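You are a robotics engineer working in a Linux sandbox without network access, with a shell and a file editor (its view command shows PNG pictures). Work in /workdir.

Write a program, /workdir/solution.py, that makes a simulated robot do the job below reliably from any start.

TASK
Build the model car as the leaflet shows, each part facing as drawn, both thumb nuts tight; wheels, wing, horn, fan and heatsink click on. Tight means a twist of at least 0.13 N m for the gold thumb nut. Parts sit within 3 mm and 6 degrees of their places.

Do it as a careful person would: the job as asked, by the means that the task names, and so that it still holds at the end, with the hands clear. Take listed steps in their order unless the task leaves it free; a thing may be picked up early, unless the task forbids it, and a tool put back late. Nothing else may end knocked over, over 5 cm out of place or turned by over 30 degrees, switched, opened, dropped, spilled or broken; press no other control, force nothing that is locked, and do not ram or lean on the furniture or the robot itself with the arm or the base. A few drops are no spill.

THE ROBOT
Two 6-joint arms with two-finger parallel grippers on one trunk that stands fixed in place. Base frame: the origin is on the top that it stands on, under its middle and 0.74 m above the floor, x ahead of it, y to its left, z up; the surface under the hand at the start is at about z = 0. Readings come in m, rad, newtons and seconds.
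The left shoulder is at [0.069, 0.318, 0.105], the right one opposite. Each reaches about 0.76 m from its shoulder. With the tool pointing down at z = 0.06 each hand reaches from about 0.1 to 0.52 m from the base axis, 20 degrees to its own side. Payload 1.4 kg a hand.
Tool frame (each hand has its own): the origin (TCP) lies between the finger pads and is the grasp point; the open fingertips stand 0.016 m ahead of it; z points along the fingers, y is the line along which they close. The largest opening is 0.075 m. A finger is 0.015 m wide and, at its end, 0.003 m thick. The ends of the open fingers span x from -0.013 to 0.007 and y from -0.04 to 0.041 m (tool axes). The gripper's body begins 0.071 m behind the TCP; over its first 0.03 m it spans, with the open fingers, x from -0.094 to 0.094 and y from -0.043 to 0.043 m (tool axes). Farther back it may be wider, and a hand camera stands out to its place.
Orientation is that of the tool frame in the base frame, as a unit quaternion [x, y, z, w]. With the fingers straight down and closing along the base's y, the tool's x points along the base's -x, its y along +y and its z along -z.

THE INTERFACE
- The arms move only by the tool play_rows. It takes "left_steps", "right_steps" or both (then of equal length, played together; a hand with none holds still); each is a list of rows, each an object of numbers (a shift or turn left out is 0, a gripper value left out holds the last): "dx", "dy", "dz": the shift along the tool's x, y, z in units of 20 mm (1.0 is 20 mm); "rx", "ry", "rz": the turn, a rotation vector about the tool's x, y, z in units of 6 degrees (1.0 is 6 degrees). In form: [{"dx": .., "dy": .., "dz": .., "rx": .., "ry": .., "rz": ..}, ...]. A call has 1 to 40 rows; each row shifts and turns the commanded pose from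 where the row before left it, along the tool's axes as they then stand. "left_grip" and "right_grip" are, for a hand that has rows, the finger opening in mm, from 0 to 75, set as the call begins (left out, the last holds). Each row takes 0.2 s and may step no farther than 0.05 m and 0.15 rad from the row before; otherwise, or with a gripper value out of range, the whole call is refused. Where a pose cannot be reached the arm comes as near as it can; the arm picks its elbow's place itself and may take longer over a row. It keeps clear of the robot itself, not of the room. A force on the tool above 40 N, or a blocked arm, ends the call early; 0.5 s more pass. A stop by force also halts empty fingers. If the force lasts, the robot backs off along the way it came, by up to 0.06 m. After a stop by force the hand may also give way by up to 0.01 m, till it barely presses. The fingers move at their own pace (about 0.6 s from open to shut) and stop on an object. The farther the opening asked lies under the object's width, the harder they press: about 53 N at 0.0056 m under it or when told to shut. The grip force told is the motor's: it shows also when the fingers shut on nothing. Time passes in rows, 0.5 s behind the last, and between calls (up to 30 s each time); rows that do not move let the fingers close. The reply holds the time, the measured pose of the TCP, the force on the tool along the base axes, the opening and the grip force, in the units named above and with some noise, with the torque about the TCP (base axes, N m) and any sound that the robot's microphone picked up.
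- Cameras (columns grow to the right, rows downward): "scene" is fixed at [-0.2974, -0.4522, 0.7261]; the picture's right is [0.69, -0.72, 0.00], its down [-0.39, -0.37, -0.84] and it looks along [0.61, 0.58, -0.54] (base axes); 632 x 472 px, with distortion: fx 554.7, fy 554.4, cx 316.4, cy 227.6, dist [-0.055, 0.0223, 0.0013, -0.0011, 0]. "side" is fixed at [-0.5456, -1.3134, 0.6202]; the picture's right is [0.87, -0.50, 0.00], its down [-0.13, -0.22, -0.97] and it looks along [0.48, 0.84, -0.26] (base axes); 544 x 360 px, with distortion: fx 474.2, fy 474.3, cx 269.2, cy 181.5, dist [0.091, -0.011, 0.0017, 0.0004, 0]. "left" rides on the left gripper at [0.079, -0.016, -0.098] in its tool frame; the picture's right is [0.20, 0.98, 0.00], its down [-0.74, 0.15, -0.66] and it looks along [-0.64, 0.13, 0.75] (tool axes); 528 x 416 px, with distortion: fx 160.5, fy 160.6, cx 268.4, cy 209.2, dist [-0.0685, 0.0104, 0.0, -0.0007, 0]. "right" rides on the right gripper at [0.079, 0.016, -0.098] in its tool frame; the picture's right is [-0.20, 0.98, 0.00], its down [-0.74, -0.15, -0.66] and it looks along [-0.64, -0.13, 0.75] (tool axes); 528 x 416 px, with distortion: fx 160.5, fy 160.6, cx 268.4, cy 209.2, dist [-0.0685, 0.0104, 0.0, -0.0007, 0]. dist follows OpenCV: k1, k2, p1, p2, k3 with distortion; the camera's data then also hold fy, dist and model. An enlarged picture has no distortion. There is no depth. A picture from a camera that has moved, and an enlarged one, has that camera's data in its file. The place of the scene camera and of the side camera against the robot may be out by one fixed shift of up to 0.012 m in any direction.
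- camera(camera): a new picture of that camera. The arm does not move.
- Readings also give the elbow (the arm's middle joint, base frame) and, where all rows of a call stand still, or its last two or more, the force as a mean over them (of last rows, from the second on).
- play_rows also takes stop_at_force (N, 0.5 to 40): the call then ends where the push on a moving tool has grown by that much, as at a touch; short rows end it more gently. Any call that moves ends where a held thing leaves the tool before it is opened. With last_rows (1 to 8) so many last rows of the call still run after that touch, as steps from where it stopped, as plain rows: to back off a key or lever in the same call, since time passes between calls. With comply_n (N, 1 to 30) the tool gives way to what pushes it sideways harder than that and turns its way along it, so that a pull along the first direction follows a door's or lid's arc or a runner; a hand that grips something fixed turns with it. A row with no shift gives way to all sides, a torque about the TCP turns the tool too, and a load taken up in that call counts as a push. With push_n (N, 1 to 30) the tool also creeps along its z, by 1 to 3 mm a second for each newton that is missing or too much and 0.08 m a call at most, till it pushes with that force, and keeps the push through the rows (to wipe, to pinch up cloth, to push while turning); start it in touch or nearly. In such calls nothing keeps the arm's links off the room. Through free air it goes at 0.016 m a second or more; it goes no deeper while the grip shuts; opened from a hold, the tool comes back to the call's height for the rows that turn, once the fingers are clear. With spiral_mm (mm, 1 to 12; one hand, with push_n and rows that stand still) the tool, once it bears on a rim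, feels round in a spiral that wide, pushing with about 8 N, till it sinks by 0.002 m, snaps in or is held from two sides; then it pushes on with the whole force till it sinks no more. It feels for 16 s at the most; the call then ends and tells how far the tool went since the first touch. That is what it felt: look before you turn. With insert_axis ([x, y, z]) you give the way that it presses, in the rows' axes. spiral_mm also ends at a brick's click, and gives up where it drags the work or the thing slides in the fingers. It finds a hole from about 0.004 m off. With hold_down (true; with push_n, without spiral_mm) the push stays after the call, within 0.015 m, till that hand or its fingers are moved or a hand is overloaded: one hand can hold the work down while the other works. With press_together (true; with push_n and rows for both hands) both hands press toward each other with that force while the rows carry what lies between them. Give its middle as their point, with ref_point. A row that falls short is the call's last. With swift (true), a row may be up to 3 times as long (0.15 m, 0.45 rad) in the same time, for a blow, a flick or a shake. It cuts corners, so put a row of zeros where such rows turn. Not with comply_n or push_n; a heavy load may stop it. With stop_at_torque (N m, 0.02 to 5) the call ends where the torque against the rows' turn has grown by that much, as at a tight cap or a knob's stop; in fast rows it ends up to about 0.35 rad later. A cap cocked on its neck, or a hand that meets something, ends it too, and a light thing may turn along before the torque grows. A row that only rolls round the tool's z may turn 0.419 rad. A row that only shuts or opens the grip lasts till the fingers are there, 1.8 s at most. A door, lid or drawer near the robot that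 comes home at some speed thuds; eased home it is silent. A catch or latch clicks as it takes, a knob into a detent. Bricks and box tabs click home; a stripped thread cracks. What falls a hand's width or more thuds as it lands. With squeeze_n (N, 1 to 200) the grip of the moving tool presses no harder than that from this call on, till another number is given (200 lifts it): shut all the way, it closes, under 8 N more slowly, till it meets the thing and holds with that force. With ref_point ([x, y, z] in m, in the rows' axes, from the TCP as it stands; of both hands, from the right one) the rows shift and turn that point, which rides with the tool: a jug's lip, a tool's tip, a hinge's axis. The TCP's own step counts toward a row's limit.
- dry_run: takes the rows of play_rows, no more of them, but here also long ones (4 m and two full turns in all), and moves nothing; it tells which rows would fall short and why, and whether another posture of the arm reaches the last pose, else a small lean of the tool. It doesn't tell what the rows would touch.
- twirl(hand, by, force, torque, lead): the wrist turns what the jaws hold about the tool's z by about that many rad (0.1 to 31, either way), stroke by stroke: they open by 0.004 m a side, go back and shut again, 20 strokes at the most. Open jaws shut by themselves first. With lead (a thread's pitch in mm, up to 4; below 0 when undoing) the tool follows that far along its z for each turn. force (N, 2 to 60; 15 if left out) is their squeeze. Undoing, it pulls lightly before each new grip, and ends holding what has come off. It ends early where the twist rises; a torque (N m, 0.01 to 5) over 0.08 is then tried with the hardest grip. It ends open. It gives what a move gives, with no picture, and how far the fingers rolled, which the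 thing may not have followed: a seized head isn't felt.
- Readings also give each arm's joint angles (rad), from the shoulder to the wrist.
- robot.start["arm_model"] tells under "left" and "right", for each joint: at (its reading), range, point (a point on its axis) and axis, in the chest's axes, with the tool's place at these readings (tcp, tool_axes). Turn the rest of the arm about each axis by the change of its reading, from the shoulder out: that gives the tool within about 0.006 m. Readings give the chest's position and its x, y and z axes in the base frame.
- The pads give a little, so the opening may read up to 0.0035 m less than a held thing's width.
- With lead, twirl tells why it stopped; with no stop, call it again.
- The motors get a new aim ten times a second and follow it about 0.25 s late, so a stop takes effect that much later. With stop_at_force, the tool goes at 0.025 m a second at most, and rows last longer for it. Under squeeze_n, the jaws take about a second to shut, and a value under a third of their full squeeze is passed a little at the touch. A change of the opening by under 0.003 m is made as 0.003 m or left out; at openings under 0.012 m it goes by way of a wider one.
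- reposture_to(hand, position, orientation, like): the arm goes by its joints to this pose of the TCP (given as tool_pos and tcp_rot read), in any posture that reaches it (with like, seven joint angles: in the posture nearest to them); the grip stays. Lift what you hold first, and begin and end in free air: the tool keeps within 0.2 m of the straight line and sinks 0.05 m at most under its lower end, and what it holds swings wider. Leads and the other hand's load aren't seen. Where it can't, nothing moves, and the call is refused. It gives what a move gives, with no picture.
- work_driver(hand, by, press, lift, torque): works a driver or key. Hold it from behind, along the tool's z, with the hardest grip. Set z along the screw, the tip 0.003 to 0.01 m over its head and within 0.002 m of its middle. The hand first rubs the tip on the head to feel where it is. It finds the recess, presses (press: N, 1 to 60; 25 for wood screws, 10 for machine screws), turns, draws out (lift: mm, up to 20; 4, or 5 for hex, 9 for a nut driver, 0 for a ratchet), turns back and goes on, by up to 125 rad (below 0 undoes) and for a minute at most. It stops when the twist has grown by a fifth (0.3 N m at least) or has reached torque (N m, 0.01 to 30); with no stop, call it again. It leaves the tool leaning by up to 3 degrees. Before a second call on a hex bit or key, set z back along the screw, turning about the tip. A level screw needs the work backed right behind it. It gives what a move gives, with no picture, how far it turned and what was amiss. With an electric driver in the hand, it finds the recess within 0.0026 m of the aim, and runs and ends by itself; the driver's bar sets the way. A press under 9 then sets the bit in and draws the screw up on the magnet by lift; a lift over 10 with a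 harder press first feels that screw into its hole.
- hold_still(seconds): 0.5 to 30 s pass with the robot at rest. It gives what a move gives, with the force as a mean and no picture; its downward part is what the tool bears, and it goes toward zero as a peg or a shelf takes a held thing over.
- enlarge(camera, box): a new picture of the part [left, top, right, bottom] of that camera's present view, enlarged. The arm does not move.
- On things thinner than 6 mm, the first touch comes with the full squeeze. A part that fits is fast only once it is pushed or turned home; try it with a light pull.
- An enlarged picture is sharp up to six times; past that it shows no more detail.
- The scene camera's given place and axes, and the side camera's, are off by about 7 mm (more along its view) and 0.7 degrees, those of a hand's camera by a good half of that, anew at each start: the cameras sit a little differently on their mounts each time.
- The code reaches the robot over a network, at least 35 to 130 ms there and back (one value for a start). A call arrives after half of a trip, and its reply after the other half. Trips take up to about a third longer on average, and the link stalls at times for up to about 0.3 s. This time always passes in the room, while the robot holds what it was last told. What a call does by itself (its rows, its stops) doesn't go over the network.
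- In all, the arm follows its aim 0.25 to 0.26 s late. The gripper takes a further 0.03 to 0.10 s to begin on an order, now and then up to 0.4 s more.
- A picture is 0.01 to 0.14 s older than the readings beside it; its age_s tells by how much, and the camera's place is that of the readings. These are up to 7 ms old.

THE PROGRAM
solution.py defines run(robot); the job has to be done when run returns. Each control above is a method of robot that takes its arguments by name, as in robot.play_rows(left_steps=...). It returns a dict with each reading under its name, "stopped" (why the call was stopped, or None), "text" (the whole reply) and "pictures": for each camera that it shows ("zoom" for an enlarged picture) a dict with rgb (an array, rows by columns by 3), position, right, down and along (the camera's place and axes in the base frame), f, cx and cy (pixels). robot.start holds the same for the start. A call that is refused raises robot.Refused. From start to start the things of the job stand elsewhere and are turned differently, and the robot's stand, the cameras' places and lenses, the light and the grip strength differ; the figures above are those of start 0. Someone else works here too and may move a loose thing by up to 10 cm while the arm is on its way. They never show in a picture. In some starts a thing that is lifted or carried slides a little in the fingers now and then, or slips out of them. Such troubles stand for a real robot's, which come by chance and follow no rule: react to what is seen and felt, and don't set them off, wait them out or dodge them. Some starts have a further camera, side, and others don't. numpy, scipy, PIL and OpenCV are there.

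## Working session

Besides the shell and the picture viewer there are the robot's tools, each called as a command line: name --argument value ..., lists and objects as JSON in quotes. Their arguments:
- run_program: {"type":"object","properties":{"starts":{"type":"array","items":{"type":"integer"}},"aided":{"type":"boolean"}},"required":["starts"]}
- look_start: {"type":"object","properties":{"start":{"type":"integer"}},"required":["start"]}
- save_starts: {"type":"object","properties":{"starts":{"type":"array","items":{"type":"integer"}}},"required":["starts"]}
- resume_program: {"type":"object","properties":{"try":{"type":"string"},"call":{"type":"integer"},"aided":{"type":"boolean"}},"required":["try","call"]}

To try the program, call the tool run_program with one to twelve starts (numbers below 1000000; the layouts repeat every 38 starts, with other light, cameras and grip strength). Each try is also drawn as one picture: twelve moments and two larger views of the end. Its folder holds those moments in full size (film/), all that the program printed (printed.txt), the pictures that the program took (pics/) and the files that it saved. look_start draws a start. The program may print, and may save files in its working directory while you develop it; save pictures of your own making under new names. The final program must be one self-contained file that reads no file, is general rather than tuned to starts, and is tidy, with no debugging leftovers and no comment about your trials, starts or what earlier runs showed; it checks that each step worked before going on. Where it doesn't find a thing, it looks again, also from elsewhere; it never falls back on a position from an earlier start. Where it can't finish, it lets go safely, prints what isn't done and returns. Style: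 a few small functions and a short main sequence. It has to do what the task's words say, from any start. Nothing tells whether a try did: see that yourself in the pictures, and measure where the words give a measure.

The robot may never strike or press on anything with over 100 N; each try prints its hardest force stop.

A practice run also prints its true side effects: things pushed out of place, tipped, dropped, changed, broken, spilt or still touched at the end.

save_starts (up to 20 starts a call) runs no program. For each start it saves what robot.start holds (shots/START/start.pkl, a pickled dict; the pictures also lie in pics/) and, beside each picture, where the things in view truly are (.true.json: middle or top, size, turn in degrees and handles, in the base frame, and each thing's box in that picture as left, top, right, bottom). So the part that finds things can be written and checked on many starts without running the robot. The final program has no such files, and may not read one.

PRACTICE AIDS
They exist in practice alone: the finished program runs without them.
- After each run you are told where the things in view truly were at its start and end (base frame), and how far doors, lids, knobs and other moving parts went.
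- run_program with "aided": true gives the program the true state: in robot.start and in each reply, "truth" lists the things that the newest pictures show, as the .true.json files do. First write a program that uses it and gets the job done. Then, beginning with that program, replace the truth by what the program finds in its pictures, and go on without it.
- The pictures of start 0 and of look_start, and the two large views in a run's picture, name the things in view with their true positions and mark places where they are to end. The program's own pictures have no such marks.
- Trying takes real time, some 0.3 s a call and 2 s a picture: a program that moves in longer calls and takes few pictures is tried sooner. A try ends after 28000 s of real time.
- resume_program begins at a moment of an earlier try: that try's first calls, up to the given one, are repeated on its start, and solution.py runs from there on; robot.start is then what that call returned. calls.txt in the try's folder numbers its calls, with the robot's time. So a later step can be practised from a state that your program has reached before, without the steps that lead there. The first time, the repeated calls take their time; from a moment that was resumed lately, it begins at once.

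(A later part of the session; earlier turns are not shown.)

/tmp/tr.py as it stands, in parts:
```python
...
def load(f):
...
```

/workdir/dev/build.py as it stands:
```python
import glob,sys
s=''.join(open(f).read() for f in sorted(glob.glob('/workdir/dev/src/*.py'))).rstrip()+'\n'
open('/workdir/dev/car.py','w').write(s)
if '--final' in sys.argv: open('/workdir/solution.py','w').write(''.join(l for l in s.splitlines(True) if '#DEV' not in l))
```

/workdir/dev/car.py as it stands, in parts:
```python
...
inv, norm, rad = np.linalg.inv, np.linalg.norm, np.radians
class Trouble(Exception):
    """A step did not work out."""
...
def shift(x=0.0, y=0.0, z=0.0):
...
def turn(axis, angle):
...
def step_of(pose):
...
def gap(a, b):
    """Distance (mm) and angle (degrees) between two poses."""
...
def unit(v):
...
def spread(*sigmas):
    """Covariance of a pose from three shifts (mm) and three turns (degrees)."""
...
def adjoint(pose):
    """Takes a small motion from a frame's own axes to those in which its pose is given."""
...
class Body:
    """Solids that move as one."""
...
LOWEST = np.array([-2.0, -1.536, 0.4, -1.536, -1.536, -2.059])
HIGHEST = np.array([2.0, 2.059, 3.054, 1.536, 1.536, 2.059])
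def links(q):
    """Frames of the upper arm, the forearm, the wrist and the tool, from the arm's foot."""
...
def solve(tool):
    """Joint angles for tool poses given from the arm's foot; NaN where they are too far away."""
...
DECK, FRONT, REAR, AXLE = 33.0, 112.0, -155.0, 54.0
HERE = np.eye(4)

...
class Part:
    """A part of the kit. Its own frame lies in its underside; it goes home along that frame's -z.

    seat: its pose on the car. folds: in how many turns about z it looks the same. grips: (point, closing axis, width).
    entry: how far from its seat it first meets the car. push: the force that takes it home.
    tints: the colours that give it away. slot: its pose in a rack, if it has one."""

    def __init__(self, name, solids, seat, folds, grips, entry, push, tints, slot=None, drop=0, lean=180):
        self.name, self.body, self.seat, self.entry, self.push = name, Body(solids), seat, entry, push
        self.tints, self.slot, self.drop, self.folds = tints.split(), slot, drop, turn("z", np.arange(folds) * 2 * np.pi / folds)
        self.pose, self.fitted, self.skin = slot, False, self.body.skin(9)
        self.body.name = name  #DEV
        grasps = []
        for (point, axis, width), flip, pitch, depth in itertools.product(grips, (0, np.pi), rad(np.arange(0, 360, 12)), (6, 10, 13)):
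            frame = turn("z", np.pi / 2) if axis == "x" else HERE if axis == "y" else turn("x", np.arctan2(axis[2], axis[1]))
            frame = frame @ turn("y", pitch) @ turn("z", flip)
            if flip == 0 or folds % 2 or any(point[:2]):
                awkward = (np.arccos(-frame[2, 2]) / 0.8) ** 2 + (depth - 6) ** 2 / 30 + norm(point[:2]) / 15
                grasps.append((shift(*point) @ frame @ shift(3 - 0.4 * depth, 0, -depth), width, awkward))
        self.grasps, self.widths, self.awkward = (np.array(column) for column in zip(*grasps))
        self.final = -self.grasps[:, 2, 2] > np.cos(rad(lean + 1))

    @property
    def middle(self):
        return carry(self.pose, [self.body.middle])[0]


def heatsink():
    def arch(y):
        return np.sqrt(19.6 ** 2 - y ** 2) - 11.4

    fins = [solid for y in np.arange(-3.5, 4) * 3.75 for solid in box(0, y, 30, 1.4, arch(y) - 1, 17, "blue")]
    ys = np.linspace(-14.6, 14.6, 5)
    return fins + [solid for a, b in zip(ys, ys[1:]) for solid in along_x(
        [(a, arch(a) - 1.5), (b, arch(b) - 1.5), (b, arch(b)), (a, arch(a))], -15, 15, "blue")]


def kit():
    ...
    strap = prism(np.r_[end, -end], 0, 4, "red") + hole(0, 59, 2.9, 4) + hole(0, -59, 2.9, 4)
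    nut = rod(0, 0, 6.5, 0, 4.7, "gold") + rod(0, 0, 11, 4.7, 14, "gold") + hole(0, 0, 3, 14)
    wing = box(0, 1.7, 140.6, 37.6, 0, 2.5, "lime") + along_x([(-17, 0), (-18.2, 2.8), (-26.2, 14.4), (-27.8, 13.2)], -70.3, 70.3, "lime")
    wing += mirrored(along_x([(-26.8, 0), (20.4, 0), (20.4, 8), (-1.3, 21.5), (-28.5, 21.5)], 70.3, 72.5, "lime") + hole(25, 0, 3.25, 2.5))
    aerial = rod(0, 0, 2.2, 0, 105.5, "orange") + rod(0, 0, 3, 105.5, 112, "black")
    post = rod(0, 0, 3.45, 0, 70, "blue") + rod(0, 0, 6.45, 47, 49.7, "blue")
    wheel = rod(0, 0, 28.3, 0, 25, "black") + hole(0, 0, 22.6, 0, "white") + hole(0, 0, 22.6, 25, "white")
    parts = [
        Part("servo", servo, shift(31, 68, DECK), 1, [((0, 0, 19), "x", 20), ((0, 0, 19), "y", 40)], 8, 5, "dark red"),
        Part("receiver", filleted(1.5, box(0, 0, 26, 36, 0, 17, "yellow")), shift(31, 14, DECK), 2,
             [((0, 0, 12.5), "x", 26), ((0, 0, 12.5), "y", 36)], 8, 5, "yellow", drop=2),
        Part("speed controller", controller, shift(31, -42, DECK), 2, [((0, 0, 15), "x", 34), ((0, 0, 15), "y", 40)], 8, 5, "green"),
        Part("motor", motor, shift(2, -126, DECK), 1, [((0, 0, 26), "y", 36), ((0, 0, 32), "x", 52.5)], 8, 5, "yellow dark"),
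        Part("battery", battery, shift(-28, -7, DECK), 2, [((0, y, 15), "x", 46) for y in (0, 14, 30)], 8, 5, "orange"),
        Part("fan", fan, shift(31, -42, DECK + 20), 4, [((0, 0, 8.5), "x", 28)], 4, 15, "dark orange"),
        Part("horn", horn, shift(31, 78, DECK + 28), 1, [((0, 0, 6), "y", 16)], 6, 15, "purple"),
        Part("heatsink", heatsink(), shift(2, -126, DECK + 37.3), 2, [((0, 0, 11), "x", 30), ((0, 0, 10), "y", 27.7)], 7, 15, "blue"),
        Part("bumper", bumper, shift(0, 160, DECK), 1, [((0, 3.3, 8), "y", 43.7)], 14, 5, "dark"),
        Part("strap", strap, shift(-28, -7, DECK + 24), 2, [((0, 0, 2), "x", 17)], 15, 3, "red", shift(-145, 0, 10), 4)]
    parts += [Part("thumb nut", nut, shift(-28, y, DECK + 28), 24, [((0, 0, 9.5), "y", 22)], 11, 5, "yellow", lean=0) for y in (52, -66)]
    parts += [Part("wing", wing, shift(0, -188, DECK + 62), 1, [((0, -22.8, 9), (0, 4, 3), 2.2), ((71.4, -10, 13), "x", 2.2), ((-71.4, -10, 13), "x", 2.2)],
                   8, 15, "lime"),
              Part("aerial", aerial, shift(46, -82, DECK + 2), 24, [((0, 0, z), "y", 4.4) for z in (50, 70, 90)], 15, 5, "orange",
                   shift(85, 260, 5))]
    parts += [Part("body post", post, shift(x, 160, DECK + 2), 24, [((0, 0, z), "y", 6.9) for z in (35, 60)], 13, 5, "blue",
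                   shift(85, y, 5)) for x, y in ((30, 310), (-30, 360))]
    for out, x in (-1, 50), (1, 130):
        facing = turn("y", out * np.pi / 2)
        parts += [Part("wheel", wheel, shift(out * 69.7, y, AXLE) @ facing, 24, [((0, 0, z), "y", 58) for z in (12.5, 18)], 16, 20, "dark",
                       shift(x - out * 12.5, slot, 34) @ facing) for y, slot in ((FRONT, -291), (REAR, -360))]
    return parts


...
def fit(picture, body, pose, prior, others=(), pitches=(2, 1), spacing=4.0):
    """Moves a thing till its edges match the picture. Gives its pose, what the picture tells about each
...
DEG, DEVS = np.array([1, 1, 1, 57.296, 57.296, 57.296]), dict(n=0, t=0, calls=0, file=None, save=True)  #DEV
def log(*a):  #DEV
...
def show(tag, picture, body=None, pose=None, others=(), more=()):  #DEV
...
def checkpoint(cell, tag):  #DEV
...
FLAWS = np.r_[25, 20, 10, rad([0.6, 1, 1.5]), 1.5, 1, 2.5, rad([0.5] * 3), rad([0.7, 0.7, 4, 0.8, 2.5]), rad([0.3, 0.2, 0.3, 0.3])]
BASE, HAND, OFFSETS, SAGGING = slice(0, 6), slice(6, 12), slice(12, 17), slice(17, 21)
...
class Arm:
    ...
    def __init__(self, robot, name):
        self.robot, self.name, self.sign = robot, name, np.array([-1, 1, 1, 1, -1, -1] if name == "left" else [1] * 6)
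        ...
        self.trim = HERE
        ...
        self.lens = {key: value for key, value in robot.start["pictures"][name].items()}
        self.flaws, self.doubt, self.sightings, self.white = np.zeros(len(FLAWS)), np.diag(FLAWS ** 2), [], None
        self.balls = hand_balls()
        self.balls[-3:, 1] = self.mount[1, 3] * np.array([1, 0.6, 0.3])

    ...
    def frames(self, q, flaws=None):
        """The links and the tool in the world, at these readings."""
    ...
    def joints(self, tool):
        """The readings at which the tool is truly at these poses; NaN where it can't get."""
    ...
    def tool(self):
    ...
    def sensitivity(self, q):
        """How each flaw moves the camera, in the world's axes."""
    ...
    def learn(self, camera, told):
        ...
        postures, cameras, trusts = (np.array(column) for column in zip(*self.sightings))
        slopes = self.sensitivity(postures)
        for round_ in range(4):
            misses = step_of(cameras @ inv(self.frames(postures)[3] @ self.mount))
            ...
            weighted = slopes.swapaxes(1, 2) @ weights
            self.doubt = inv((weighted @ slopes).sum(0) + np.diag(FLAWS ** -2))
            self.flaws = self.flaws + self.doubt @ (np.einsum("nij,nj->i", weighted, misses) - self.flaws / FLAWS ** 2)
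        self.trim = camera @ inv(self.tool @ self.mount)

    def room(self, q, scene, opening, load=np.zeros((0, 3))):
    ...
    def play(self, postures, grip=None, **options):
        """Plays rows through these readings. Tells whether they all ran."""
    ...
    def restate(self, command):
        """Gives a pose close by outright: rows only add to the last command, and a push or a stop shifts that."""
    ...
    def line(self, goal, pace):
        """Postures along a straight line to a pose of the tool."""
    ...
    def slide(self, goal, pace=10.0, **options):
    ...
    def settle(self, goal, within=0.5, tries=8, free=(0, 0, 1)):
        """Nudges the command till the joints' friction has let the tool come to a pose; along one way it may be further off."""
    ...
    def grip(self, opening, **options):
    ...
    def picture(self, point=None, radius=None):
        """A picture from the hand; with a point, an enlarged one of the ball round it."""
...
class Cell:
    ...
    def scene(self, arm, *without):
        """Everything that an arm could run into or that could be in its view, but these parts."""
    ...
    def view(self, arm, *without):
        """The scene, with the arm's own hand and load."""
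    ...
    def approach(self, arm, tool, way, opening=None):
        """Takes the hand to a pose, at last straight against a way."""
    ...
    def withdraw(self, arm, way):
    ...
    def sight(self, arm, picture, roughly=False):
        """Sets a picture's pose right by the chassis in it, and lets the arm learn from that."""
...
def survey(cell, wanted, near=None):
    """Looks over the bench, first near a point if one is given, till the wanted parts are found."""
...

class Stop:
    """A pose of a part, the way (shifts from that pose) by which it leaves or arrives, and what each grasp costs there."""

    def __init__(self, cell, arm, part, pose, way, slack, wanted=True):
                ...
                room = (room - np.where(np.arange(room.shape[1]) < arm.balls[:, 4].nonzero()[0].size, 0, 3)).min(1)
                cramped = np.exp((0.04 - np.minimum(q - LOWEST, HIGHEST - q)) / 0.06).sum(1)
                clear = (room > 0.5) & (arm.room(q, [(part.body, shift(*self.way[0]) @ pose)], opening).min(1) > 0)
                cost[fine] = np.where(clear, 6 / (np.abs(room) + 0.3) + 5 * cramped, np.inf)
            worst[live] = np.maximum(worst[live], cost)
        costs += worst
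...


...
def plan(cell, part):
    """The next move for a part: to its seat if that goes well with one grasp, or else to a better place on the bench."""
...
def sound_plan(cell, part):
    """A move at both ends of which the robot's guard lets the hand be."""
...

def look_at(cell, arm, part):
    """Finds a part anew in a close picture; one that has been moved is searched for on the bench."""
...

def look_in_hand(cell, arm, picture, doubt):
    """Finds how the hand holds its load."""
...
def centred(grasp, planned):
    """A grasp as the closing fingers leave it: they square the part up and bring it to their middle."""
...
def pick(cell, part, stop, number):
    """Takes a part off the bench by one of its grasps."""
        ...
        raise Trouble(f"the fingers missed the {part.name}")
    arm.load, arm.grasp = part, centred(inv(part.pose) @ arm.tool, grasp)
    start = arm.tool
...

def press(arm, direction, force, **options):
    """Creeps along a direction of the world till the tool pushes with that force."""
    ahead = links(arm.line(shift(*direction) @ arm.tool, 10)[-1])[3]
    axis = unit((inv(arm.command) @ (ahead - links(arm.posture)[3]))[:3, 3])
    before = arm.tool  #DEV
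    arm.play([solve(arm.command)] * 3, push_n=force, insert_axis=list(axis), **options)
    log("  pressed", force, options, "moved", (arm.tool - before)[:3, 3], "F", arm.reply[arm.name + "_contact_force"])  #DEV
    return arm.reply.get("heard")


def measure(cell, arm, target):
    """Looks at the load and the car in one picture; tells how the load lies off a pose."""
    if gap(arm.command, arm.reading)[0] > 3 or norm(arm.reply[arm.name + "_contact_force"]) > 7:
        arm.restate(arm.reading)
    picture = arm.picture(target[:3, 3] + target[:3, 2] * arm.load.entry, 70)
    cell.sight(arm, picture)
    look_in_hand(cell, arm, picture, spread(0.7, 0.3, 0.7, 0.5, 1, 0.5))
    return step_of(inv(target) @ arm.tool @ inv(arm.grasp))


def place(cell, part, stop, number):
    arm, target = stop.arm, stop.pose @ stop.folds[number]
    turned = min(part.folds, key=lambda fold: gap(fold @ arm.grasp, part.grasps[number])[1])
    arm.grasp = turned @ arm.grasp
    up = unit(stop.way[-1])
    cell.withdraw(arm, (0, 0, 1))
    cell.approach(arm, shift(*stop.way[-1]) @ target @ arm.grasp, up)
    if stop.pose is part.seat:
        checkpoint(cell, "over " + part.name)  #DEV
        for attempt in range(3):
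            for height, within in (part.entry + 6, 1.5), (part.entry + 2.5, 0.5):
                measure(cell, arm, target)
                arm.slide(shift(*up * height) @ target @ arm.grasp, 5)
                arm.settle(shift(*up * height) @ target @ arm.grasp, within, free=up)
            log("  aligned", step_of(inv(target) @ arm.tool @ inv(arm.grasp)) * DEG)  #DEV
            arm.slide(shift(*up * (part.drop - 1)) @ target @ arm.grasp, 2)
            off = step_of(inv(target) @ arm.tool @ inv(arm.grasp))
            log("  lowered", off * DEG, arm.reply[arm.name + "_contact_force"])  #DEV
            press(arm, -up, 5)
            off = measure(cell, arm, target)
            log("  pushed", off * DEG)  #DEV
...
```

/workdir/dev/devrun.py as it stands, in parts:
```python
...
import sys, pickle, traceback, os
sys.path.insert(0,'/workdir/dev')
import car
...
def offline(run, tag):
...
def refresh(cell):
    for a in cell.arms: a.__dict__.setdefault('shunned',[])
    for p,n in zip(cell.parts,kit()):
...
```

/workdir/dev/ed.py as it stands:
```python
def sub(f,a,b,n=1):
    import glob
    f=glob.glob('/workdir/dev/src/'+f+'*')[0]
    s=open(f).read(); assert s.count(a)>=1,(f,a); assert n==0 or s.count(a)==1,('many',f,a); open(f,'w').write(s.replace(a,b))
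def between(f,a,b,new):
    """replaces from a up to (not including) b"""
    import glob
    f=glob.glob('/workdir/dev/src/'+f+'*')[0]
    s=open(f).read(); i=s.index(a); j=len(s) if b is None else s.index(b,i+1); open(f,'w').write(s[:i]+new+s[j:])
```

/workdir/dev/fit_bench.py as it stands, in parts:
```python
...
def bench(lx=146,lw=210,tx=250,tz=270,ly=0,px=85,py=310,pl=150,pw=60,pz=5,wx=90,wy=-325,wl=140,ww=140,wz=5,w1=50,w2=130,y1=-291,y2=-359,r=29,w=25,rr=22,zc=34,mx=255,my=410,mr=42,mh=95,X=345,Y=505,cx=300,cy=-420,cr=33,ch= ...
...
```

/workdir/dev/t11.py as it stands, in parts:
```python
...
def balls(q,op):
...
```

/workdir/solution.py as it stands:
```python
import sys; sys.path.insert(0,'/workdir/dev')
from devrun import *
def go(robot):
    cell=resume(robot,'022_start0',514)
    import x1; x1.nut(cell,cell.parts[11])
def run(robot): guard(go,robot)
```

View /tmp/a.png

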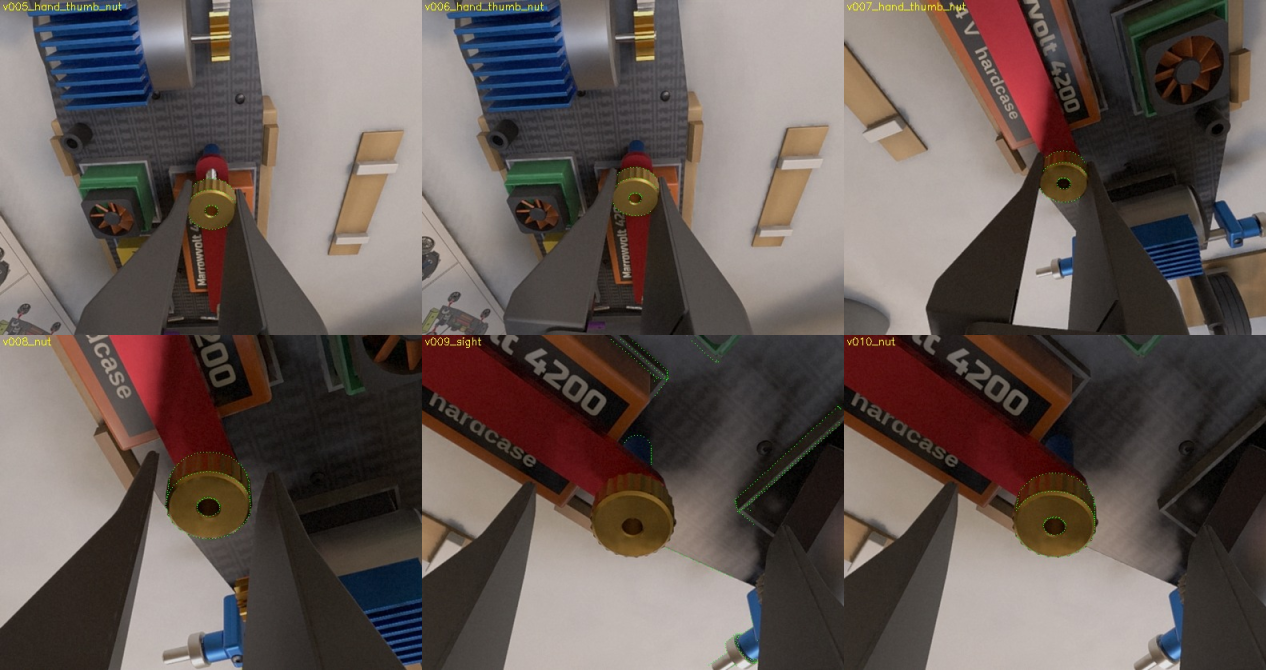

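```bash
cd /workdir; cat > dev/x1.py <<'F'
from devrun import *
def t6(arm):
    r=arm.reply; F=np.array(r[arm.name+'_contact_force']); T=np.array(r[arm.name+'_ft_torque']); R=arm.reading[:3,:3]
    return np.r_[F@R, T@R[:,2]*100, (T+np.cross(R[:,0]*.044,F))@R[:,2]*100]
def nut(cell,part):
    arm=cell.arms[0]; up=np.array([0,0,1.]); seat=part.seat
    def ring(z):
        T=seat@shift(z=z+19.5)@turn('z',-rad(np.arange(0,720,6)))@turn('y',np.pi)@shift(-1); q=arm.joints(T); ok=np.abs(q[:,5])<rad(108)
        a=np.argmax(ok&~np.roll(ok,1)&(np.arange(120)>0)); return q[a:a+np.argmin(ok[a:])]
    def see():
        pic=arm.picture(part.middle,70); cell.sight(arm,pic); ot=cell.view(arm,part)
        r=[fit(pic,part.body,shift(z=z)@part.seat,spread(.3,.3,3,.5,.5,1),ot,(2,1)) for z in (0,4,8,12)]; pose,_,sh=max(r,key=lambda x:x[2]); part.pose=pose
        log('nut at',sh,step_of(inv(part.seat)@pose)*DEG); show('nut',pic,part.body,pose,ot); return (inv(seat)@pose)[2,3]
    P=arm.tool@inv(arm.grasp); qs=arm.joints(shift(z=-2)@P@turn('z',-rad(np.arange(6,200,6)))@arm.grasp); qs=qs[~np.isnan(qs[:,0])]
    arm.play(qs); log('turned',len(qs),measure(cell,arm,seat)*DEG,t6(arm))
    arm.grip(30); arm.load=None; part.pose=shift(z=4)@seat; z=see()
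    for i in range(14):
        Q=ring(z); arm.slide(arm.frames(Q[-1])[3]); arm.play(Q[::-1]); arm.settle(arm.frames(Q[0])[3],.7,3); z0=see()
        arm.grip(0,squeeze_n=20); a=t6(arm); Q=ring(z-.3)
        ok=arm.play(Q[1:],stop_at_torque=.15); log('stroke',i,ok,np.degrees(arm.q[5]),'of',np.degrees(Q[-1,5]),a,t6(arm),arm.width,(arm.tool-seat)[:3,3],arm.reply.get('heard'))
        if not ok: break
        arm.grip(30); z=see()
    checkpoint(cell,'tight')
    arm.grip(30); arm.restate(arm.reading); z=see(); Q=ring(z); k=np.abs(Q[:,5]-arm.q[5]).argmin(); arm.slide(arm.frames(Q[k])[3]); arm.play(Q[k::-1]); arm.settle(arm.frames(Q[0])[3],.7,3); z=see()
    checkpoint(cell,'tight2')
    arm.grip(0,squeeze_n=200); log(t6(arm))
    for q in Q[1:25]:
        arm.play([q]); log('step',np.degrees(q[5]),np.degrees(arm.q[5]),t6(arm),arm.width,(arm.tool-seat)[:3,3],arm.reply.get('heard'))
        if arm.reply.get('heard'): break
    arm.grip(30); see()
F
dev/res 029 on_nut "import x1; x1.nut(cell,cell.parts[11])"; cd dev; python3 -c "
from x1 import *
cell=offline('029','on_nut'); arm=cell.arms[0]; seat=cell.parts[11].seat; z=4
T=seat@shift(z=z+19.5)@turn('z',-rad(np.arange(0,720,6)))@turn('y',np.pi)@shift(-1); q=arm.joints(T); ok=np.abs(q[:,5])<rad(108)
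a=np.argmax(ok&~np.roll(ok,1)&(np.arange(120)>0)); print(np.degrees(q[a:a+np.argmin(ok[a:])])[::6], t6(arm), step_of(arm.grasp))"
```

```text
029_start0 539
[[ -17.79    6.91  105.69   62.08    0.49 -102.01]
 [ -18.16   12.8    98.73   63.22    0.77  -66.39]
 [ -21.07   17.5    92.69   64.73    0.97  -33.29]
 [ -25.28   19.51   89.93   65.68    1.04   -1.5 ]
 [ -29.61   18.21   91.61   65.48    0.97   30.18]
 [ -32.86   13.99   97.01   64.4     0.77   62.93]
 [ -33.81    8.19  103.98   63.2     0.5    97.98]] [ -0.7   -3.45  -4.07   0.12 -15.08] [ 0.1  -0.3  18.99 -2.22  2.22 -0.03]
```

resume_program --try "029_start0" --call 539

```text
start 0: the program ran to its end; ended at 1133 s after 175 calls; force stops 0; side effects: none; picture: runs/030_start0/film.png
truly, at the start (base frame, m): car motor middle [0.17, 0.039, 0.022], turned -103.0 degrees; steering servo middle [0.493, 0.254, 0.017], turned -130.0 degrees; yellow receiver middle [0.176, 0.287, 0.009], turned 139.0 degrees; green speed controller middle [0.3, 0.454, 0.012], turned -92.0 degrees; hardcase battery middle [0.259, 0.048, 0.012], turned -89.0 degrees; battery strap middle [0.245, 0.23, 0.012], turned -90.0 degrees; front bumper middle [0.075, 0.486, 0.008], turned 56.0 degrees; body post middle [0.475, 0.59, 0.04], turned -90.0 degrees; body post middle [0.475, 0.54, 0.04], turned -90.0 degrees; aerial tube middle [0.474, 0.487, 0.061], turned -90.0 degrees; motor heatsink middle [0.477, -0.203, 0.009], turned -142.0 degrees; steering horn middle [0.474, 0.4, 0.006], turned 89.0 degrees; cooling fan middle [0.543, 0.563, 0.006], turned 17.0 degrees; gold thumb nut middle [0.123, 0.357, 0.007], turned -25.0 degrees; gold thumb nut middle [0.409, 0.444, 0.007], turned -63.0 degrees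; rear wing middle [0.339, -0.066, 0.011], turned 3.0 degrees
truly, at the end (base frame, m): car motor middle [0.383, 0.103, 0.055], turned -90.0 degrees; steering servo middle [0.421, 0.298, 0.05], turned -91.0 degrees; yellow receiver middle [0.421, 0.243, 0.042], turned 90.0 degrees; green speed controller middle [0.421, 0.187, 0.045], turned 89.0 degrees; hardcase battery middle [0.362, 0.222, 0.045], turned -90.0 degrees; battery strap middle [0.362, 0.223, 0.059], turned -91.0 degrees; front bumper middle [0.391, 0.394, 0.041], turned -90.0 degrees; body post middle [0.475, 0.59, 0.04], turned -90.0 degrees; body post middle [0.475, 0.54, 0.04], turned -90.0 degrees; aerial tube middle [0.474, 0.487, 0.061], turned -90.0 degrees; motor heatsink middle [0.395, 0.104, 0.08], turned -90.0 degrees; steering horn middle [0.413, 0.308, 0.067], turned -90.0 degrees; cooling fan middle [0.42, 0.187, 0.06], turned 0.0 degrees; gold thumb nut middle [0.361, 0.164, 0.068], turned -129.0 degrees; rear wing middle [0.339, -0.066, 0.011], turned 3.0 degrees; car wheel middle [0.44, -0.061, 0.034], turned -90.0 degrees
```

```bash
cd /workdir; W=260 dev/lg
```

```text
[542 t730 c1] in hand 0.66 [0.21 -0.12 -0.11 0.05 -0.29 -0.02]
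[542 t730 c1] turned 33 [-0.5 -0.26 2.91 0.49 0.62 147.47] [-0.27 -0.4 -0.32 0.42 -1.36]
[544 t732 c1] nut at 0.65 [-0.16 0.37 3.91 -0.25 0.07 0.18]
[550 t745 c1] nut at 0.6 [-0.33 -0.04 3.68 0.12 -0.18 -0. ]
[552 t754 c1] stroke 0 True 104.19 of 104.3 [1.7 -4.62 -0.26 -4.02 -24.33] [1.87 7.09 -1.94 -12.77 18.41] 20.6 [-1.49 -1.4 22.98] None
[554 t756 c2] nut at 0.68 [0.36 -0.11 3.02 0.06 0.18 0.1 ]
[558 t766 c2] nut at 0.57 [-0.36 0.07 3.14 0.02 -0.14 0.05]
[560 t777 c2] stroke 1 True 104.2 of 104.3 [1.7 -3.79 -2.01 -9.65 -26.34] [-2.74 -2.6 -0.45 -4.86 -16.32] 20.6 [-0.41 0.77 21.78] None
[562 t778 c2] nut at 0.67 [0.47 -0.17 2.35 0.06 0.36 0.08]
[568 t790 c2] nut at 0.58 [-0.22 -0.08 2.8 0.08 0.05 0.02]
[570 t804 c2] stroke 2 True 103.83 of 104.27 [-0.39 -2.01 -0.31 7.07 -1.77] [-1.19 -2.87 0.16 -9.82 -22.46] 20.8 [-0.25 0. 22.67] None
[572 t805 c2] nut at 0.68 [0.36 -0.06 2.11 -0.01 0.38 0.14]
[578 t816 c2] nut at 0.61 [-0.28 -0.08 2.17 0.17 -0.09 0.13]
[580 t832 c3] stroke 3 True 103.85 of 104.33 [-0.06 -5.99 -0.47 9.55 -16.79] [-0.43 2.33 -2.23 -6.24 3.99] 21.1 [-0.53 -0.75 21.4 ] None
[582 t833 c3] nut at 0.62 [0.2 0.06 1.47 -0.13 0.21 0.07]
[587 t844 c3] nut at 0.59 [-0.11 0.13 1.73 0.12 0.19 0.06]
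[589 t858 c3] stroke 4 True 103.78 of 104.26 [2.15 -4.96 -0.07 4.37 -17.45] [-0.53 2.81 1.52 -8.95 3.42] 20.6 [-0.14 0.18 20.73] None
[591 t859 c3] nut at 0.62 [0.25 0.02 1.01 -0.01 0.27 -0.1 ]
[597 t871 c3] nut at 0.6 [-0.17 -0.1 1.41 0.14 0.07 -0.05]
[599 t884 c3] stroke 5 True 103.53 of 104.34 [-0.36 -1.31 0.71 5.06 -0.71] [-0.63 -1.86 -1.36 -5.2 -13.37] 20.6 [-1.31 -0.71 19.53] None
[601 t884 c3] nut at 0.66 [0.27 0.03 0.53 -0.07 0.25 -0.02]
[606 t895 c4] nut at 0.61 [-0.07 0.03 0.95 0.05 0.05 0.06]
[608 t906 c4] stroke 6 True 103.91 of 104.34 [-1.36 6.29 -1.14 -9.4 18.27] [0.1 1.93 -1.05 1.51 9.99] 20.8 [-0.27 -0.45 19.73] None
[610 t907 c4] nut at 0.64 [0.42 -0.07 0.38 0.04 0.33 -0.11]
[616 t918 c4] nut at 0.58 [-0.19 -0.02 0.26 0.11 -0.02 -0.07]
[618 t934 c4] stroke 7 True 104.24 of 104.49 [1.12 5.12 -0.11 6.26 28.79] [0.26 -3.14 -0.06 5.81 -7.98] 20.8 [-0.72 -1.04 19.78] None
[620 t935 c4] nut at 0.65 [0.24 0.08 -0.12 0. 0.26 -0.11]
[626 t946 c5] nut at 0.6 [-0.08 0.02 -0. -0.01 -0.08 0.09]
[628 t961 c5] stroke 8 True 104.24 of 104.4 [0.15 -5.93 -1.63 -1.11 -27.2 ] [-0.88 -0.84 -1.29 9.22 5.51] 20.8 [-0.45 -0.88 18.74] None
[630 t962 c5] nut at 0.62 [0.43 -0.19 -0.84 0.2 0.23 -0.08]
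[636 t974 c5] nut at 0.62 [-0.14 0.05 -0.59 -0.01 0.01 -0.08]
[638 t989 c5] stroke 9 True 103.65 of 104.47 [0.55 3.64 0.67 -1.95 14.06] [-0.67 -0.74 -0.17 -8.57 -11.83] 20.9 [-0.3 -0.06 17.78] None
[640 t990 c5] nut at 0.64 [0.35 -0.04 -0.94 0.01 0.22 0.15]
[644 t1000 c5] nut at 0.61 [-0.12 -0.06 -0.59 -0.02 -0.02 0.03]
[646 t1016 c6] stroke 10 True 104.11 of 104.48 [0.43 -2.41 -1.67 5.75 -4.87] [0.25 4.87 -2.41 -6.97 14.47] 21.0 [-0.75 -0.07 18.33] None
[648 t1017 c6] nut at 0.6 [0.25 0.1 -1.04 -0.06 0.31 0.08]
[654 t1029 c6] nut at 0.62 [-0.22 -0.05 -0.71 0.08 0.01 0.06]
[656 t1045 c6] stroke 11 True 104.01 of 104.62 [-0.48 -3.77 -0.69 9.23 -7.38] [0.06 1. -1.83 -10.11 -5.72] 21.1 [-0.82 -0.39 18.32] None
[658 t1046 c6] nut at 0.61 [0.14 0.23 -0.87 -0.1 0.2 -0.15]
[664 t1057 c6] nut at 0.62 [-0.36 -0.05 -0.83 0.09 -0.11 -0.07]
[666 t1071 c6] stroke 12 True 103.82 of 104.71 [0.09 -1.86 0.48 -8.06 -16.26] [0.19 1.12 0.09 -5.06 -0.13] 21.1 [-0.28 -0.04 18.07] None
[668 t1072 c7] nut at 0.63 [0.07 0.12 -1.19 -0.13 0.09 0.06]
[674 t1084 c7] nut at 0.62 [-0.27 0.02 -0.66 0.11 -0.09 0.02]
[676 t1097 c7] stroke 13 True 103.66 of 104.63 [-1.1 3.32 0.08 0.72 15.34] [-0.77 -3.25 -0.75 -15.05 -29.33] 21.1 [-1.76 0.04 17.32] None
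[678 t1098 c7] nut at 0.63 [0.2 0.11 -1.16 -0.13 0.07 0.04]
[681 t1099 c7] nut at 0.62 [0.35 -0.09 -1.15 0.07 0.23 0.09]
[687 t1111 c7] nut at 0.62 [-0.05 0.07 -0.74 0.01 0.02 0.05]
[688 t1113 c7] [0.39 0.83 0.34 1.73 5.39]
[689 t1113 c7] step -101.63 -103.18 [0.33 4.31 0.15 -23.63 -4.65] 20.2 [-0.61 1.69 18.45] None
[690 t1114 c7] step -95.48 -97.64 [0.89 1.51 -0.72 -34.02 -27.37] 20.3 [-0.01 1.67 18.62] None
[691 t1115 c7] step -89.42 -92.03 [-0.34 1. -0.3 -31.29 -26.87] 20.3 [0.35 1.8 18.52] None
[692 t1116 c7] step -83.45 -85.87 [1.78 2.6 -0.51 -35.33 -23.9 ] 20.4 [0.35 2.03 18.69] None
[693 t1116 c7] step -77.56 -80.67 [0.23 2.9 -0.15 -37.01 -24.24] 20.4 [0.88 2.21 18.62] None
[694 t1117 c7] step -71.76 -74.34 [2.41 5.69 -0.43 -48.37 -23.31] 20.6 [1.78 2.48 18.57] None
[695 t1118 c7] step -66.03 -68.07 [-0.62 -2.47 0.15 -23.87 -34.74] 20.8 [2.51 3.03 18.58] None
[696 t1119 c7] step -60.38 -61.51 [1.12 3.06 -1.2 -14.72 -1.25] 20.5 [2.57 2.66 18.6 ] None
[697 t1120 c7] step -54.79 -55.68 [2.62 2.88 0.14 -6.1 6.58] 20.2 [2.64 2.46 18.6 ] None
[698 t1121 c7] step -49.26 -51.94 [-3.04 -3.69 -0.44 -37.76 -53.98] 20.2 [3.7 2.35 18.58] None
[699 t1121 c7] step -43.78 -47.02 [-0.05 -0.38 -0.27 -35.58 -37.25] 20.4 [3.8 2.38 18.76] None
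[700 t1122 c8] step -38.35 -40.31 [5.42 3.24 -1.33 -8. 6.27] 20.4 [5.27 2.85 18.55] None
[701 t1123 c8] step -32.96 -34.54 [-1.33 0.28 -0.2 -15.5 -14.27] 19.9 [6.75 1.48 19. ] None
[702 t1124 c8] step -27.61 -29.62 [2.03 0.71 -0.03 -26.83 -23.72] 19.9 [7.34 1.21 18.84] None
[703 t1124 c8] NOTE left stopped in row 1 (left hand): the held thing left the tool; the commanded pose is now the measured one ['stopped in row 1 (left hand): the held thing left the tool; the commanded pose is now the measured one'] F [2.7, 0.6, 1.0]
[703 t1124 c8] step -22.28 -23.12 [-2.82 0.5 -0.65 -6.58 -4.4 ] 0.0 [15.59 0.27 20.12] None
[704 t1125 c8] step -16.99 -17.36 [4.71 4.22 1.75 -2.75 15.81] 0.0 [15.8 -0.8 19.13] None
[705 t1126 c8] step -11.71 -12.01 [-1.27 0.72 -0.55 -10.68 -7.49] 0.0 [16. -1.68 19.56] None
[706 t1127 c8] step -6.44 -6.56 [-2.38 1.58 -0.18 -4.7 2.24] 0.0 [15.92 -2.53 19.58] None
[707 t1128 c8] step -1.18 -1.38 [-0.14 0.98 0.62 -7.69 -3.38] 0.0 [16. -3.14 19.64] None
[708 t1128 c8] step 4.07 4.12 [-4.04 1.35 -0.29 -8.96 -3.02] 0.0 [16.33 -3.44 19.81] None
[709 t1129 c8] step 9.33 9.0 [1.16 -0.04 0.43 -6.4 -6.6 ] 0.0 [16.05 -3.93 19.67] None
[710 t1130 c8] step 14.59 14.47 [-6.54 2.12 -1.82 -4.86 4.46] 0.0 [15.08 -5.5 19.76] None
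[711 t1131 c8] step 19.87 19.77 [1.24 1.2 0.28 -3.56 1.73] 0.0 [15.4 -5.99 19.38] None
[712 t1132 c8] step 25.17 25.02 [-3.97 2.88 -1.03 -6.34 6.32] 0.0 [14.67 -6.49 19.71] None
[713 t1133 c8] NOTE left None ["left hand out of reach, approached as far as the arm can: row 1 (row 1: the arm can't take that pose from this posture; short by 0.0 m and 0.07 rad)"] F [0.5, -1.0, 0.0]
[714 t1133 c8] nut at 0.67 [0.17 -0.01 -0.63 -0.1 0.12 0.02]
```

```bash
cd /workdir/dev; export OMP_NUM_THREADS=1; cat > /tmp/e.py <<'F'
import sys; sys.path.insert(0,'/workdir/dev')
from ed import *
between('90','def press(arm',None,'''def press(arm, direction, force, **options):
    """Creeps along a direction of the world till the tool pushes with that force. Tells whether something clicked."""
    ahead = links(arm.line(shift(*direction) @ arm.tool, 10)[-1])[3]
    axis = unit((inv(arm.command) @ (ahead - links(arm.posture)[3]))[:3, 3])
    before = arm.tool  #DEV
    arm.play([solve(arm.command)] * 3, push_n=force, insert_axis=list(axis), **options)
    log("  pressed", force, options, "moved", (arm.tool - before)[:3, 3], "F", arm.reply[arm.name + "_contact_force"])  #DEV
    return bool(arm.reply.get("heard"))


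def click(arm, direction):
    """Pushes harder and harder till something clicks, or the hand slips away."""
    start = arm.tool
    for force in 12, 17, 22, 26, 30, 30:
        if press(arm, direction, force):
            return True
        if (arm.tool - start)[:3, 3] @ direction > 9:
            break
    return False


def measure(cell, arm, target):
    """Looks at the load and the car in one picture; tells how the load lies off a pose."""
    if gap(arm.command, arm.reading)[0] > 3 or norm(arm.reply[arm.name + "_contact_force"]) > 7:
        arm.restate(arm.reading)
    picture = arm.picture(target[:3, 3] + target[:3, 2] * arm.load.entry, 70)
    cell.sight(arm, picture)
    look_in_hand(cell, arm, picture, spread(0.7, 0.3, 0.7, 0.5, 1, 0.5))
    return step_of(inv(target) @ arm.tool @ inv(arm.grasp))


def inspect(cell, arm, part):
    """Finds how a part that has been let go lies off its seat."""
    picture = arm.picture(part.middle, 70)
    cell.sight(arm, picture)
    others, seat = cell.view(arm, part), min(part.seat @ part.folds, key=lambda folded: gap(folded, part.pose)[1])
    guesses = [part.pose, seat, seat @ shift(z=part.entry / 2)]
    pose, _, share = max((fit(picture, part.body, guess, spread(0.7, 0.7, 3, 2, 2, 2), others, (3, 2, 1)) for guess in guesses),
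                         key=lambda result: result[2])
    log("  INSPECT", part.name, share, step_of(inv(seat) @ pose) * DEG); show("seated " + part.name, picture, part.body, pose, others)  #DEV
    part.pose = pose
    return step_of(inv(seat) @ pose)


def bring(cell, arm, target, way):
    cell.withdraw(arm, (0, 0, 1))
    cell.approach(arm, shift(*way[-1]) @ target @ arm.grasp, unit(way[-1]))


def let_go(arm, opening):
    part, arm.load = arm.load, None
    arm.restate(arm.reading)
    part.pose = arm.tool @ inv(arm.grasp)
    arm.grip(opening)


def set_down(cell, arm, target, way):
    """Puts the load on the bench."""
    part = arm.load
    bring(cell, arm, target, way)
    arm.slide(shift(z=4) @ target @ arm.grasp)
    press(arm, -UP, 3)
    let_go(arm, arm.width + 12)
    arm.slide(shift(*way[-1]) @ arm.tool)


def engage(cell, arm, target):
    """Lines the load up over its seat by sight and lowers it till it has entered."""
    part, up = arm.load, target[:3, 2]
    for _ in range(3):
        for height, within in (part.entry + 6, 1.5), (part.entry + 2.5, 0.5):
            measure(cell, arm, target)
            arm.slide(shift(*up * height) @ target @ arm.grasp, 5)
            arm.settle(shift(*up * height) @ target @ arm.grasp, within, free=up)
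        log("  aligned", step_of(inv(target) @ arm.tool @ inv(arm.grasp)) * DEG)  #DEV
        arm.slide(shift(*up * max(part.entry - 5, part.drop - 1)) @ target @ arm.grasp, 2)
        for options in {}, dict(spiral_mm=3):
            clicked = press(arm, -up, 5, **options)
            off = measure(cell, arm, target)
            log("  pushed", off * DEG)  #DEV
            if clicked or off[2] < part.caught:
                return clicked
        arm.restate(arm.reading)
        arm.slide(shift(*up * (part.entry + 8 - off[2])) @ arm.tool)
    raise Trouble(f"the {part.name} doesn't enter its seat")


def poke(cell, part):
    """Presses a part home with the shut fingertips. Tells whether it clicked."""
    up, choices = part.seat[:3, 2], []
    rolls, tilts = (np.ravel(grid) for grid in np.meshgrid(rad(np.arange(0, 360, 15)), rad(np.arange(0, 80, 15))))
    tools = part.seat @ shift(z=part.crown) @ turn("z", rolls) @ turn("y", np.pi + tilts) @ shift(np.where(tilts, -7, -3.5), 0, -16)
    for arm in cell.arms:
        postures = arm.joints(shift(*np.outer(up, (3, 10, 20))[..., None]) @ tools)
        for k in np.flatnonzero(~np.isnan(postures).any((0, 2))):
            room = arm.room(postures[:, k], cell.scene(arm), 0)
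            room = min(room[1:].min(), room[0, arm.balls[:, 2].clip(0).nonzero()[0].size:].min())
            choices += [(2 * tilts[k] + 10 / room + strain(postures[0, k]) + (arm is not cell.busy), k, arm)] if room > 1 else []
    if not choices:
        raise Trouble(f"the hands can't get at the {part.name} to press it")
    _, k, arm = min(choices, key=lambda choice: choice[0])
    log("  poke", arm.name, np.degrees(tilts[k]))  #DEV
    cell.withdraw(cell.busy, UP)
    cell.approach(arm, shift(*12 * up) @ tools[k], up, 0)
    cell.sight(arm, arm.picture(part.middle, 70))
    arm.slide(shift(*6 * up) @ tools[k], 4)
    arm.settle(shift(*6 * up) @ tools[k], 1, 4, up)
    clicked = press(arm, -up, 5) or click(arm, -up)
    arm.restate(arm.reading)
    arm.slide(shift(*15 * up) @ arm.tool)
    return clicked


def ring(cell, arm, part, grasp):
    """Postures that turn the hand clockwise round a nut's stud, as far as the wrist goes."""
    postures = arm.joints(part.seat @ turn("z", -rad(np.arange(0, 720, 6))) @ grasp)
    fine = np.abs(postures[:, 5]) < rad(108)
    fine[fine] = arm.room(postures[fine], cell.scene(arm, part)[2:], 30).min(1) > 0
    runs = np.split(np.arange(len(fine)), np.flatnonzero(np.diff(fine)) + 1)
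    run = max(runs, key=lambda run: fine[run].sum())
    if fine[run].sum() < 8:
        raise Trouble("there is no room to turn the thumb nut")
    return postures[run]


def wind_back(arm, postures):
    nearest = np.abs(postures[:, 5] - arm.q[5]).argmin()
    arm.slide(arm.frames(postures[nearest])[3])
    arm.play(postures[nearest::-1])


def screw(cell, arm, part):
    """Runs a nut down with light strokes, then turns it with a firm grip till the wrist bears well over the twist asked for."""
    height = (inv(part.seat) @ part.pose)[2, 3]
    for stroke in range(22):
        postures = ring(cell, arm, part, shift(z=height + 19) @ turn("y", np.pi) @ shift(-1))
        wind_back(arm, postures)
        arm.settle(arm.frames(postures[0])[3], 0.7, 3)
        height, twists = inspect(cell, arm, part)[2], []
        firm, lower = height < 0.2 or stroke > 12, 0.3 if height < 5 else 3
        postures = ring(cell, arm, part, shift(z=height + 19 - lower) @ turn("y", np.pi) @ shift(-1))
        arm.grip(0, squeeze_n=50 if firm else 20)
        for chunk in postures[1:, None] if firm else [postures[1:]]:
            ran = arm.play(chunk)
            twists.append(-np.dot(arm.reply[arm.name + "_ft_torque"], arm.reading[:3, 2]))
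            if not ran or sum(twists[-4:]) / 4 > TIGHT or norm((arm.tool - part.seat)[:2, 3]) > 5:
                break
        log("  stroke", stroke, firm, np.array(twists), arm.width)  #DEV
        arm.restate(arm.reading)
        arm.grip(31, squeeze_n=200)
        if firm and sum(twists[-4:]) / 4 > TIGHT:
            return True
    return False


def mount(cell, arm, target, way):
    """Puts the load on its seat and makes it fast."""
    part, up = arm.load, target[:3, 2]
    bring(cell, arm, target, way)
    checkpoint(cell, "over " + part.name)  #DEV
    fast = engage(cell, arm, target) or not part.fastening
    if part.fastening == "click" and not fast:
        fast = click(arm, -up)
    let_go(arm, arm.width + 7)
    if part.fastening == "thread":
        fast = screw(cell, arm, part)
    arm.slide(shift(*way[-1]) @ arm.tool)
    inspect(cell, arm, part)
    checkpoint(cell, "placed " + part.name)  #DEV
    if part.fastening == "click" and not fast:
        fast = poke(cell, part)
        inspect(cell, cell.busy, part)
    part.fitted, part.pose = True, target
    log("FITTED", part.name, fast)  #DEV
    cell.withdraw(cell.busy, up)


def install(cell, part):
    for arm in cell.arms:
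        arm.allow_for_play()
    for _ in range(5):
        try:
            if part.pose is None:
                survey(cell, [part])
            start, end, number = sound_plan(cell, part)
            pick(cell, part, start, number)
            (mount if end.pose is part.seat else set_down)(cell, end.arm, end.pose @ end.folds[number], end.way)
        except Trouble as trouble:
            log("TROUBLE", trouble)  #DEV
            if any(arm.load for arm in cell.arms):
                raise
            cell.withdraw(cell.busy, (0, 0, 1))
        if part.fitted:
            checkpoint(cell, "done " + part.name)  #DEV
            return
''')
sub('90','''def look_at(cell''','''TIGHT = 0.22  # N m at the wrist: the 0.13 asked for, and the joint's own friction


def look_at(cell''')
sub('90','''arm.load, arm.grasp = part, centred(inv(part.pose) @ arm.tool, grasp)''','''arm.load, arm.grasp = part, inv(stop.folds[number]) @ centred(inv(part.pose) @ arm.tool, grasp)''')
sub('80','''                cramped = np.exp((0.04 - np.minimum(q - LOWEST, HIGHEST - q)) / 0.06).sum(1)
''','')
sub('80','''+ 5 * cramped,''','''+ strain(q),''')
sub('80','''class Stop:''','''def strain(q):
    """The cost of postures near the ends of the joints' ranges."""
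    return 5 * np.exp((0.04 - np.minimum(q - LOWEST, HIGHEST - q)) / 0.06).sum(-1)


class Stop:''')
sub('30','HERE = np.eye(4)','HERE, UP = np.eye(4), np.array([0, 0, 1.0])')
sub('30','''    entry: how far from its seat it first meets the car. push: the force that takes it home.
''','''    entry: how far from its seat it first meets the car. fastening: "click", "thread" or none.
''')
sub('30','''grips, entry, push, tints, slot=None, drop=0, lean=180):
        self.name, self.body, self.seat, self.entry, self.push = name, Body(solids), seat, entry, push
''','''grips, entry, fastening, tints, slot=None, drop=0, lean=180, crown=None):
        self.name, self.body, self.seat, self.entry, self.fastening = name, Body(solids), seat, entry, fastening
        self.crown, self.caught = crown or self.body.high[2], max(entry - (1 if fastening else 3), 2.5)
''')
for a,b in [('8, 5, "dark red"','8, "", "dark red"'),('8, 5, "yellow", drop','8, "", "yellow", drop'),('8, 5, "green"','8, "", "green"'),('8, 5, "yellow dark"','8, "", "yellow dark"'),('8, 5, "orange"','8, "", "orange"'),
 ('4, 15, "dark orange"','4, "click", "dark orange"'),('6, 15, "purple"','6, "click", "purple"'),('7, 15, "blue"','7, "click", "blue"'),('14, 5, "dark"','14, "", "dark"'),('15, 3, "red"','15, "", "red"'),
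 ('11, 5, "yellow"','11, "thread", "yellow"'),('8, 15, "lime"','8, "click", "lime", crown=2.5'),('15, 5, "orange"','15, "", "orange"'),('13, 5, "blue"','13, "", "blue"'),('16, 20, "dark"','16, "click", "dark"'),
 ('shift(-28, y, DECK + 28), 24','shift(-28, y, DECK + 27.4), 24'),('[((0, 0, 8.5), "x", 28)]','[((0, 0, 10), "x", 28)]'),
 ('np.arange(-3.5, 4) * 3.75','np.arange(-3.5, 4) * 3.98'),('((0, 0, 10), "y", 27.7)','((0, 0, 10), "y", 29.2)')]: sub('30',a,b)
sub('50','''        self.flaws, self.doubt, self.sightings, self.white = np.zeros(len(FLAWS)), np.diag(FLAWS ** 2), [], None
''','''        self.flaws, self.doubt, self.sightings = np.zeros(len(FLAWS)), np.diag(FLAWS ** 2), []
        self.belief = self.flaws, inv(self.doubt)
''')
sub('50','''            self.doubt = inv((weighted @ slopes).sum(0) + np.diag(FLAWS ** -2))
            self.flaws = self.flaws + self.doubt @ (np.einsum("nij,nj->i", weighted, misses) - self.flaws / FLAWS ** 2)
        self.trim = camera @ inv(self.tool @ self.mount)
''','''            self.doubt = inv((weighted @ slopes).sum(0) + trust)
            self.flaws = self.flaws + self.doubt @ (np.einsum("nij,nj->i", weighted, misses) - trust @ (self.flaws - believed))
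        self.trim = camera @ inv(self.tool @ self.mount)

    def allow_for_play(self):
        """Sums up the pictures so far, and allows that the chassis has since shifted on its stand."""
        into_base = adjoint(inv(self.base))
        self.doubt[BASE, BASE] += into_base @ spread(0.7, 1.2, 0, 0, 0, 0.25) @ into_base.T
        self.belief, self.sightings = (self.flaws, inv(self.doubt)), []
''')
sub('50','''        slopes = self.sensitivity(postures)
''','''        slopes, (believed, trust) = self.sensitivity(postures), self.belief
''')
F
python3 /tmp/e.py; cd ..; python3 dev/build.py; cd dev;  python3 - <<'F'
s=open('devrun.py').read()
s=s.replace("a.__dict__.setdefault('shunned',[])","a.__dict__.setdefault('shunned',[]); a.__dict__.setdefault('belief',(0*a.flaws,np.diag(FLAWS**-2)))")
open('devrun.py','w').write(s)
F
python3 -c "
from devrun import *
cell=offline('020','done_battery'); 
for i in (5,6,7): plan(cell,cell.parts[i])
cell.arms[0].allow_for_play()
p=cell.parts[11]; print(len(ring(cell,cell.arms[0],p,shift(z=19) @ turn('y', np.pi) @ shift(-1))))
cell=offline('022','done_strap'); 
class X(Exception): pass
def stop(*a): print(step_of(a[1] @ np.eye(4)) if 0 else ''); raise X
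cell.withdraw=stop
for i in (5,6,7,12,16,17,18,19):
    cell.parts[i].pose=cell.parts[i].seat
    try: poke(cell,cell.parts[i])
    except X: pass
    except Trouble as t: print(t)
" 2>&1 | grep -v '^$' | cut -c1-170
```

```text
[0 t0 c1]   direct fan 5.52 ideal 3.43 [2.88  inf]
[0 t0 c1]   plan fan left total 5.52 seat way [ 0.  0. 40.] width 28 tilt 24.0 awk 1.91 0.98 2.63
[0 t0 c1]   direct horn inf ideal 3.51 [3.48  inf]
[0 t0 c1]   plan horn left total 11.21 [-244.15 -294.85] way [ 0.  0. 40.] width 16 tilt 0.0 awk 1.63 1.85 2.23
[0 t0 c1]   direct heatsink 4.2 ideal 1.65 [ inf 1.75]
[0 t0 c1]   plan heatsink right total 4.2 seat way [ 0.  0. 40.] width 29.2 tilt 36.0 awk 2.25 1.05 0.9
39
[0 t0 c1]   poke left 0.0
[0 t0 c1]   poke left 0.0
[0 t0 c2]   poke left 0.0
[0 t0 c2]   poke left 0.0
[0 t0 c2]   poke left 30.0
[0 t0 c2]   poke right 15.0
the hands can't get at the wheel to press it
the hands can't get at the wheel to press it
```

```bash
cd /workdir; dev/res 020 done_battery "for i in (5,6,7,8,9,11,12,13,14,15,16,17,18): install(cell,cell.parts[i])"
```

```text
020_start0 246
```

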